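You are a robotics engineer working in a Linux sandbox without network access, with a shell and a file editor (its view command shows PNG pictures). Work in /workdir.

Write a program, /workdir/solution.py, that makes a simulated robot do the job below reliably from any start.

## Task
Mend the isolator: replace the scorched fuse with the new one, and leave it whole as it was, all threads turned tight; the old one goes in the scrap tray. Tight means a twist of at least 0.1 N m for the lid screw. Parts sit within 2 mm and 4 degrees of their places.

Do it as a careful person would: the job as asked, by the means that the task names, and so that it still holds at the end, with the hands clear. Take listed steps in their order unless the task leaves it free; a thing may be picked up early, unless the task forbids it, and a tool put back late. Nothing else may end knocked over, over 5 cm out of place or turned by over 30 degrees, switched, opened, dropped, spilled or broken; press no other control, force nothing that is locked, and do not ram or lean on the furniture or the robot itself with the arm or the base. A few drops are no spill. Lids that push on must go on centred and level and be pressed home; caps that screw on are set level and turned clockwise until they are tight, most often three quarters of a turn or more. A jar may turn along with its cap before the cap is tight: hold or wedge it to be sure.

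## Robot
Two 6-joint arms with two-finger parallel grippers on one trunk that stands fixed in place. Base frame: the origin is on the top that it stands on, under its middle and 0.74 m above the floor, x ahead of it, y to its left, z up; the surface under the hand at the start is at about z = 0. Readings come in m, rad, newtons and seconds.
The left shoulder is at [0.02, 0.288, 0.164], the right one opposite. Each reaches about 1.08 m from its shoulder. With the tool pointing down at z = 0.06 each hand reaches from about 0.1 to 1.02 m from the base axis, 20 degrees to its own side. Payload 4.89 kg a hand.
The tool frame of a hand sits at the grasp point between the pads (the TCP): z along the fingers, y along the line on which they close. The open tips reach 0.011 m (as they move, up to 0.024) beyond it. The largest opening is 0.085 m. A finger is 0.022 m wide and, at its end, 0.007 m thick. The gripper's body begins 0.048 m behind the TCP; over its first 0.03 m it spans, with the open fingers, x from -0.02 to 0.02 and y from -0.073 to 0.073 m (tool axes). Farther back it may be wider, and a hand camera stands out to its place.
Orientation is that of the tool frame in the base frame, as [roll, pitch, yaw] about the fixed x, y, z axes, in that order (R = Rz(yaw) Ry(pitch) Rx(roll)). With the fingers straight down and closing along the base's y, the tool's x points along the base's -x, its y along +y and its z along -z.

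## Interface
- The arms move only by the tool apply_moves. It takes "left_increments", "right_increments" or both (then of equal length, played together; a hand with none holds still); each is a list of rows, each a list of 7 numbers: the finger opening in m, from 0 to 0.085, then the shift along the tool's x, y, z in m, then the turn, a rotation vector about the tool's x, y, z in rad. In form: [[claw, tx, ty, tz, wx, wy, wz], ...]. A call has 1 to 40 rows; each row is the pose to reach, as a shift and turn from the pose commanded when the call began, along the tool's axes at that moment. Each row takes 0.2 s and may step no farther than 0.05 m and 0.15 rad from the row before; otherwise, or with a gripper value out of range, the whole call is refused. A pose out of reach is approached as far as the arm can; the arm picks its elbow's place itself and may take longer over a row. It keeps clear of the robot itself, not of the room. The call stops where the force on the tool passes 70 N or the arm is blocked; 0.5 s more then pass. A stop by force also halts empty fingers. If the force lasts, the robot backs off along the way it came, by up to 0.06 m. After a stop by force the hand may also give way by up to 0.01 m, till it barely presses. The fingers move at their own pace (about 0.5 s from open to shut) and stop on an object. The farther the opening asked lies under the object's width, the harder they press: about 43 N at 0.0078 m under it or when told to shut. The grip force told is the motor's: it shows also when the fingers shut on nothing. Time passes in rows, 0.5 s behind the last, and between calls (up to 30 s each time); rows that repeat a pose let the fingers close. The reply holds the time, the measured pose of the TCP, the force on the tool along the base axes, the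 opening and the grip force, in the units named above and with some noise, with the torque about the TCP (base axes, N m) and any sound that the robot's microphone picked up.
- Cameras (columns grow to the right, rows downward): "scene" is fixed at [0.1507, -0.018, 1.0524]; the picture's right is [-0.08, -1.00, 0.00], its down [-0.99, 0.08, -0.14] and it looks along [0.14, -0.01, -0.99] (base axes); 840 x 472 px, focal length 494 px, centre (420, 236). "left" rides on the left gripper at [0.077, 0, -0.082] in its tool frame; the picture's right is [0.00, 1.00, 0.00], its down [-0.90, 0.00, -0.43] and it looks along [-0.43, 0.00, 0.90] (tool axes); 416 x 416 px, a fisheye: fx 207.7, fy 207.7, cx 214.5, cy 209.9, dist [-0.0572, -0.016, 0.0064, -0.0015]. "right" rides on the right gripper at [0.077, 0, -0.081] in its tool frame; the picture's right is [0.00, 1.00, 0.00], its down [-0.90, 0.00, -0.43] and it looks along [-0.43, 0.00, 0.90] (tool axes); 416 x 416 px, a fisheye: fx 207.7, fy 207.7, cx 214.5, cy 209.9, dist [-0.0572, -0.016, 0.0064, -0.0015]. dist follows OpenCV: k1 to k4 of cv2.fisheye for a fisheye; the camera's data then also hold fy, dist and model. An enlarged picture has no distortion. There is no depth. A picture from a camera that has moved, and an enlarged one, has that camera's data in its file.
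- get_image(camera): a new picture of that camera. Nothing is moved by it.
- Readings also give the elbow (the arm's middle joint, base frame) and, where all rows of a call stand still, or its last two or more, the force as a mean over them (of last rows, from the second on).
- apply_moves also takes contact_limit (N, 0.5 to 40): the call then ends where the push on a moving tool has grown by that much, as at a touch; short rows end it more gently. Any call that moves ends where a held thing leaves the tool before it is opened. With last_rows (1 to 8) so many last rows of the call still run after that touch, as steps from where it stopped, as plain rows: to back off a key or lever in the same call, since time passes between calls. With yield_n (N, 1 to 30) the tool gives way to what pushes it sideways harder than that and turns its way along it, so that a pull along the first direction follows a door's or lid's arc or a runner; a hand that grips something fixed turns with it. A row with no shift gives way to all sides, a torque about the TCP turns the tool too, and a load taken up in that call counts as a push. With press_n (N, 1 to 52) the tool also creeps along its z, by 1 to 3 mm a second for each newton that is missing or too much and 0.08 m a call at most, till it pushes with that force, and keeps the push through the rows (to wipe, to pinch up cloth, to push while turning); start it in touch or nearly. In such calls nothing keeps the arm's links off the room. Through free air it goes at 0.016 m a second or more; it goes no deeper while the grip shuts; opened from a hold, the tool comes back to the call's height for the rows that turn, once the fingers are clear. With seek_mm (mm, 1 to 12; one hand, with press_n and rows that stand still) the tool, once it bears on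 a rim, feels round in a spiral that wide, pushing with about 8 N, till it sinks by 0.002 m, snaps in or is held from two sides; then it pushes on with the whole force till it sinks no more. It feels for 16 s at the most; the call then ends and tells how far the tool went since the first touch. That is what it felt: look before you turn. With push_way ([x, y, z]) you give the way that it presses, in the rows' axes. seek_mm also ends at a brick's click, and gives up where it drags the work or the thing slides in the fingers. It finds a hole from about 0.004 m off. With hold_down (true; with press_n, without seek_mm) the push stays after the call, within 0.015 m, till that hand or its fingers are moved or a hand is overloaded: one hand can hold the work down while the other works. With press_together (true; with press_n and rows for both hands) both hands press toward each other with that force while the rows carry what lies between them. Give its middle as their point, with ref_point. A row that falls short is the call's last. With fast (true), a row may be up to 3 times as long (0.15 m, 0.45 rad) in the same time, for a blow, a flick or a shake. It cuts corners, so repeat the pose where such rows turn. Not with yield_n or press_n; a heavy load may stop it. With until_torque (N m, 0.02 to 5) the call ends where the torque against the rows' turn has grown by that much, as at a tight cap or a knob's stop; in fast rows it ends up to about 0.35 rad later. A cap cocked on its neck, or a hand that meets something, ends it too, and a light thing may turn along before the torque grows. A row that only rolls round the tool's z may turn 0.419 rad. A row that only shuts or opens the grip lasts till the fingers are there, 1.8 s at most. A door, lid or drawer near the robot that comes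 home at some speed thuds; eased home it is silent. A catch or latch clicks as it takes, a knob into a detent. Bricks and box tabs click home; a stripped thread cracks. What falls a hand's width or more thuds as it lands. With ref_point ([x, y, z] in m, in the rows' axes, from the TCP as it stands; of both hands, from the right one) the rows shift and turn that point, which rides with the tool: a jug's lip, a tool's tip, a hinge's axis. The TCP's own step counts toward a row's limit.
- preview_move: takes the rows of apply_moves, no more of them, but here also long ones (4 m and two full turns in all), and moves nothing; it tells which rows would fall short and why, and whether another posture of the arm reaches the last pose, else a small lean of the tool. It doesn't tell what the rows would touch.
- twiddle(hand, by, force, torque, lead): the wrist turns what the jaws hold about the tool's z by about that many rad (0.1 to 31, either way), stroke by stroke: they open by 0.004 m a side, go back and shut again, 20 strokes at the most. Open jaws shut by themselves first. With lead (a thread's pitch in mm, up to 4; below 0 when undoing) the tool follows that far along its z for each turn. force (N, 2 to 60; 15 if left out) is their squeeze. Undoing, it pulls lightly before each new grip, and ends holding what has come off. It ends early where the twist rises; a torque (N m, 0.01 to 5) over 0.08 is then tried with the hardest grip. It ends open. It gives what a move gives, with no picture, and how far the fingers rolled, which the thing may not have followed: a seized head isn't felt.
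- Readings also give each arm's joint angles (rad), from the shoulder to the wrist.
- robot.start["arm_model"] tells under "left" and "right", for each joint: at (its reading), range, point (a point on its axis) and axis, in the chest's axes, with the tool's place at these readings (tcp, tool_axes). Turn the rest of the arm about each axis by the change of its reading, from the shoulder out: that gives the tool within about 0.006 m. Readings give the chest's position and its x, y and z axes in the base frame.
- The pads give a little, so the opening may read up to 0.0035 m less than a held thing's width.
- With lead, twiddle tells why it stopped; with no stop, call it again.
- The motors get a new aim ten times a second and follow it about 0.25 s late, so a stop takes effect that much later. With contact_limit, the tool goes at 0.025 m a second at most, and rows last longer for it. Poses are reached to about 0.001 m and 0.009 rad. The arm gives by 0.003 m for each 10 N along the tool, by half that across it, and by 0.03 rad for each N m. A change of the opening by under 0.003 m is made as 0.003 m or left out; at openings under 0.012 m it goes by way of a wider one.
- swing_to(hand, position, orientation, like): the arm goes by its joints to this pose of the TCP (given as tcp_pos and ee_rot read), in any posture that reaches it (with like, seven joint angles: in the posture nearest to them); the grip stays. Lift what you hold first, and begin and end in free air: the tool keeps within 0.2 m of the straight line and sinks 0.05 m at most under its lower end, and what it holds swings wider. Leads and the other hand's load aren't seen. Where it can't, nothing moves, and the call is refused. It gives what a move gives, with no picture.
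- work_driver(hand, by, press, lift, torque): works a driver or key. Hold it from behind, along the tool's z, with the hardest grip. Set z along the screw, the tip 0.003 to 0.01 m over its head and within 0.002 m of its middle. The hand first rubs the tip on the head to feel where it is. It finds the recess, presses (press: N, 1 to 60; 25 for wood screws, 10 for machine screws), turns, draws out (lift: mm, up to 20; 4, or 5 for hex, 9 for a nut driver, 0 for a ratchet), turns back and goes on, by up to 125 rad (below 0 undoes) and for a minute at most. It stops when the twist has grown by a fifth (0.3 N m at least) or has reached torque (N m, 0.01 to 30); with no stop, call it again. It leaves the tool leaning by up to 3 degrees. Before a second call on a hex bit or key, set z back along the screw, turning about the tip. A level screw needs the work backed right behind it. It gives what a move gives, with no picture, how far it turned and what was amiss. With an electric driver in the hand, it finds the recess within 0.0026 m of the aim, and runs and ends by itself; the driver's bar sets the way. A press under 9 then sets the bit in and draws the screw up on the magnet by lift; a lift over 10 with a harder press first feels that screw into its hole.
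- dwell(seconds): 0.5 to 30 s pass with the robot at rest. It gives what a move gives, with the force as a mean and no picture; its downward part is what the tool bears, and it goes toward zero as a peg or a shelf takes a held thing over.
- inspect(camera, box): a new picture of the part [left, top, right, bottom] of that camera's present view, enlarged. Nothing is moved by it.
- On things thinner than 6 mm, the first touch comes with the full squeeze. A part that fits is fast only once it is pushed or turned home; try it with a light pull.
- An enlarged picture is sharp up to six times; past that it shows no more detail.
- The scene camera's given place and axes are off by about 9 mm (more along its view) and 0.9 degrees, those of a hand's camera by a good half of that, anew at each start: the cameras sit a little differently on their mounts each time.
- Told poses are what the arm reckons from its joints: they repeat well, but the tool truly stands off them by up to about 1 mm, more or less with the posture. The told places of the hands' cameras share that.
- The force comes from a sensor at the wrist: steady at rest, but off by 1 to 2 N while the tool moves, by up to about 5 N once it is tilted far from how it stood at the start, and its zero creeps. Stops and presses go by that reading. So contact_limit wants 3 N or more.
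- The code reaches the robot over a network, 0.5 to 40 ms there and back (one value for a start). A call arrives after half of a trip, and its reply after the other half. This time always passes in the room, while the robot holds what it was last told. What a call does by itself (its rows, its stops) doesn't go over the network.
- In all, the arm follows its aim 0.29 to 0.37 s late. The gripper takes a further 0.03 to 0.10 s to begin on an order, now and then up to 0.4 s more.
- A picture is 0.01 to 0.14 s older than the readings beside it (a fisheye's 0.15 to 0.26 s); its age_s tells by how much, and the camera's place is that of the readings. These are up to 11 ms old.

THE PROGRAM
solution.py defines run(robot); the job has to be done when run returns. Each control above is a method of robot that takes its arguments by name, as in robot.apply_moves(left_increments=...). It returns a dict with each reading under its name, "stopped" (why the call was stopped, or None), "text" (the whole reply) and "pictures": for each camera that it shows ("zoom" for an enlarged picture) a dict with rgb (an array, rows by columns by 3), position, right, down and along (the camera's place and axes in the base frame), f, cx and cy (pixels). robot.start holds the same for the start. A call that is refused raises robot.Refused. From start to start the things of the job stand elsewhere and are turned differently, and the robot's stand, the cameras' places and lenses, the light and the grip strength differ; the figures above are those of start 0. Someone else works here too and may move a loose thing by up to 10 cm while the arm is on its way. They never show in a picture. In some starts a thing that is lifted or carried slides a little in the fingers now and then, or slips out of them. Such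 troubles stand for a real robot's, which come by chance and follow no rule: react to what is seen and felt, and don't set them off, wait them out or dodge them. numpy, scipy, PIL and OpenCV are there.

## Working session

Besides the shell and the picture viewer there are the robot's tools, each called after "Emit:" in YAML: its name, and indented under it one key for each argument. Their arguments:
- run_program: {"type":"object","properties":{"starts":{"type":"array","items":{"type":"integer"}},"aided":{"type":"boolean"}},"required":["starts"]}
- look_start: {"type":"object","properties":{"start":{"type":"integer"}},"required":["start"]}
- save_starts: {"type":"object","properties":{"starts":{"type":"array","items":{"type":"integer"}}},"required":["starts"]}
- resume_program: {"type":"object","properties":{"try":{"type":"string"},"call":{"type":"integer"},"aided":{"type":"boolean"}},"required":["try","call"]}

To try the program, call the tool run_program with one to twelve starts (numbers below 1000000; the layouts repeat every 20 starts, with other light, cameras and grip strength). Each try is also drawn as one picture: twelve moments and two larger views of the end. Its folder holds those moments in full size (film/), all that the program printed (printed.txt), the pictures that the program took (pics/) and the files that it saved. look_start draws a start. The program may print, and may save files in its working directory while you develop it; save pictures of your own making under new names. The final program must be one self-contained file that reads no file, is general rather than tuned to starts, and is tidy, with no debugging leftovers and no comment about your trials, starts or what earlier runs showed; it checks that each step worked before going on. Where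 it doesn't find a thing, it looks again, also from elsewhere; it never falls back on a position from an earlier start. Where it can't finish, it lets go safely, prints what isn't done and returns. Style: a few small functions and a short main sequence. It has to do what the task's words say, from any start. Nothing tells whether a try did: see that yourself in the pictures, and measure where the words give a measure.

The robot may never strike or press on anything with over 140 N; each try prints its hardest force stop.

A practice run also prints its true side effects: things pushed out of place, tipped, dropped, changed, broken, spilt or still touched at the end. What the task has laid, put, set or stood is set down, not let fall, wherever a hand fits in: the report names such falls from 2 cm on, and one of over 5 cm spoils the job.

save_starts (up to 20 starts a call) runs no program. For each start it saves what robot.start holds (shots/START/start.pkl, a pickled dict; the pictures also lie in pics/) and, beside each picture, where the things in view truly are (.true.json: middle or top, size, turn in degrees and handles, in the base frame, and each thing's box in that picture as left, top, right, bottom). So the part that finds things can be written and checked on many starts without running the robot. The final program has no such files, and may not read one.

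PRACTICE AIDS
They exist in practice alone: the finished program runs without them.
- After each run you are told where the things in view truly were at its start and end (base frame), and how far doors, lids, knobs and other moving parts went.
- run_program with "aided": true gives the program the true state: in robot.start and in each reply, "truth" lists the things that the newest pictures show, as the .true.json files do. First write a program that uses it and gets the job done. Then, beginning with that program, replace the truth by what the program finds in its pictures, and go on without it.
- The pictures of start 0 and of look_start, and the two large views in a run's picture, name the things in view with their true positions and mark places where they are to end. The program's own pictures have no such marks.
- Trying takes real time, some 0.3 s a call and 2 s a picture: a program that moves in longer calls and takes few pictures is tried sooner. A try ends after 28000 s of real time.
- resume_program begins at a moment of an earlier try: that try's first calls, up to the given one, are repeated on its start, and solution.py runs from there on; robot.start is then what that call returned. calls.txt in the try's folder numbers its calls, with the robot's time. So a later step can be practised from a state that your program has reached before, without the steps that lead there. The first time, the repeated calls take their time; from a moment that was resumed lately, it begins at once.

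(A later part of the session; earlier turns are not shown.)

View /workdir/pics/s7105.png

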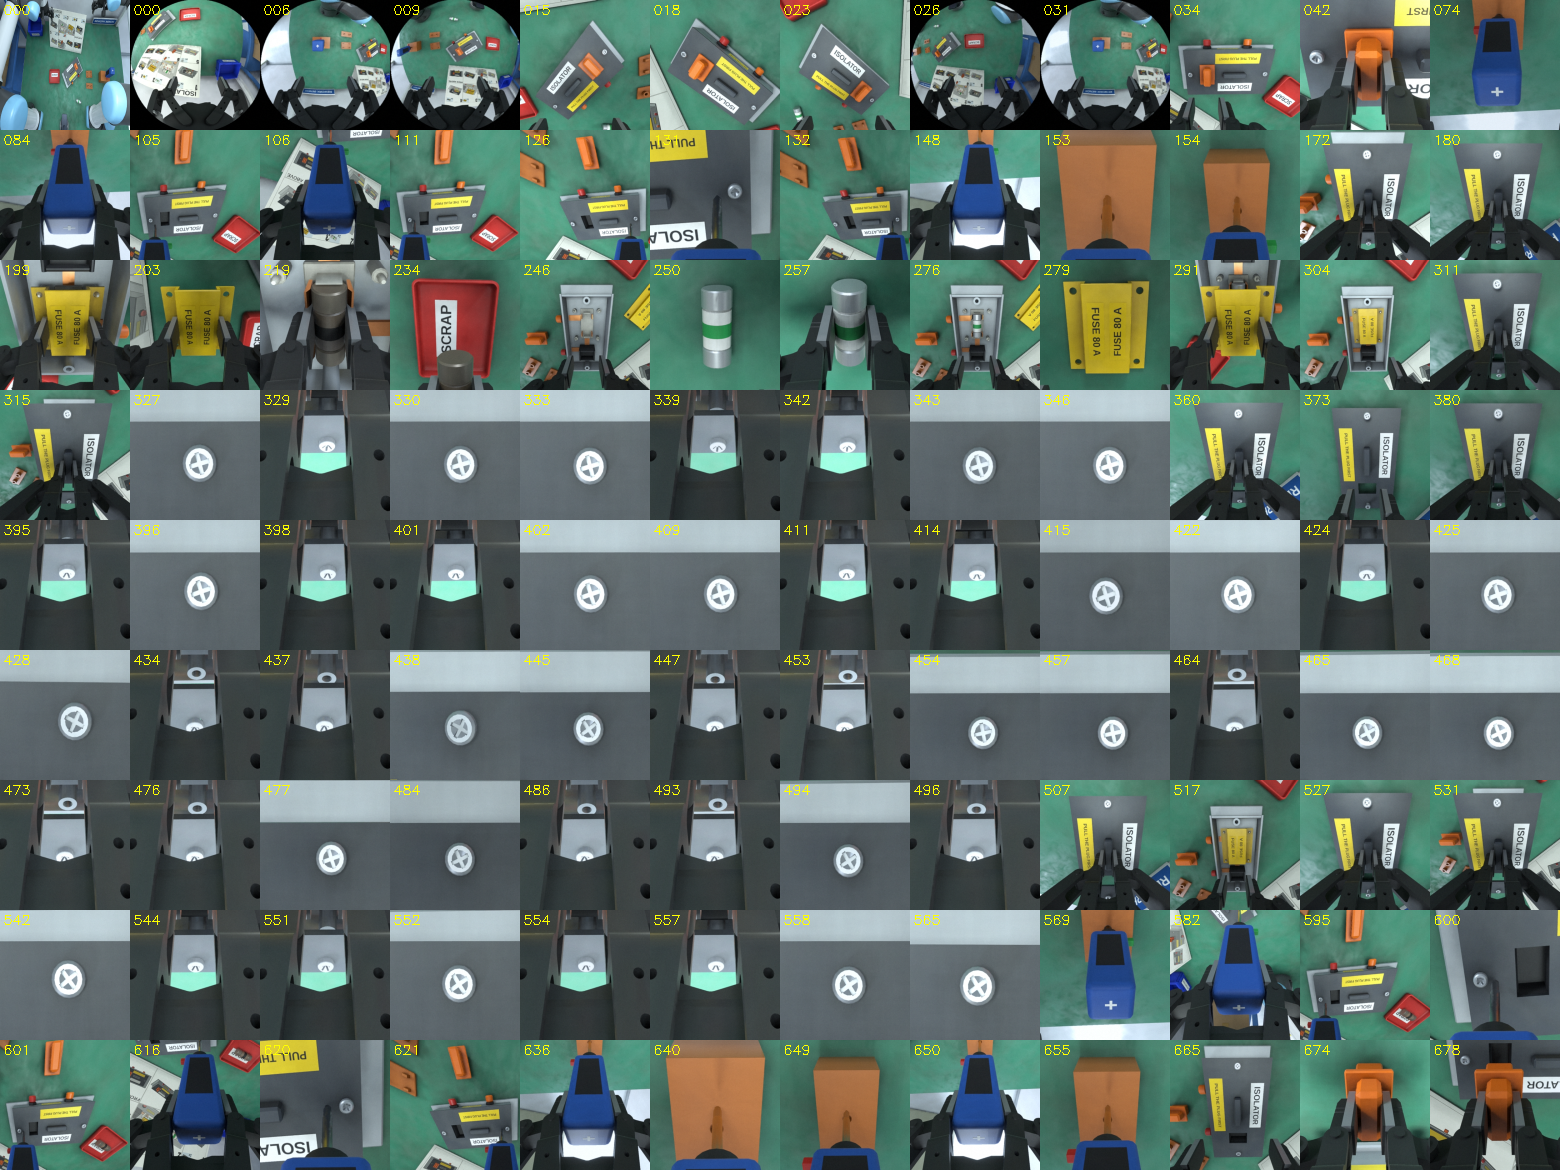

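View /workdir/pics/s7063.png

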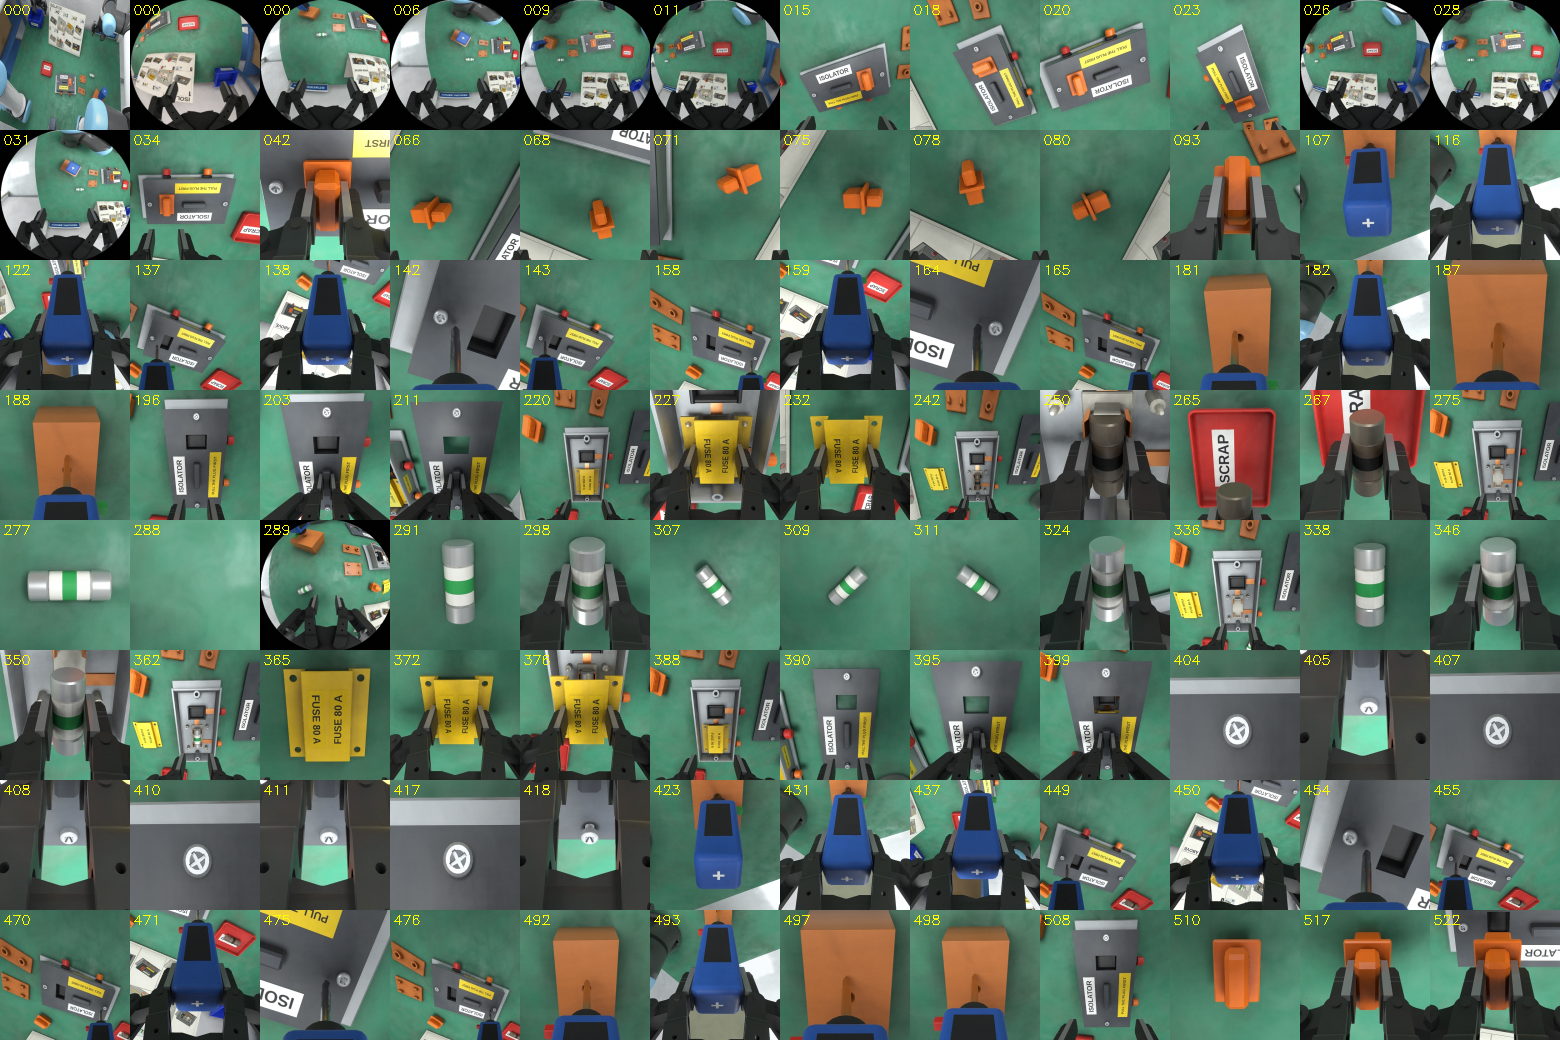

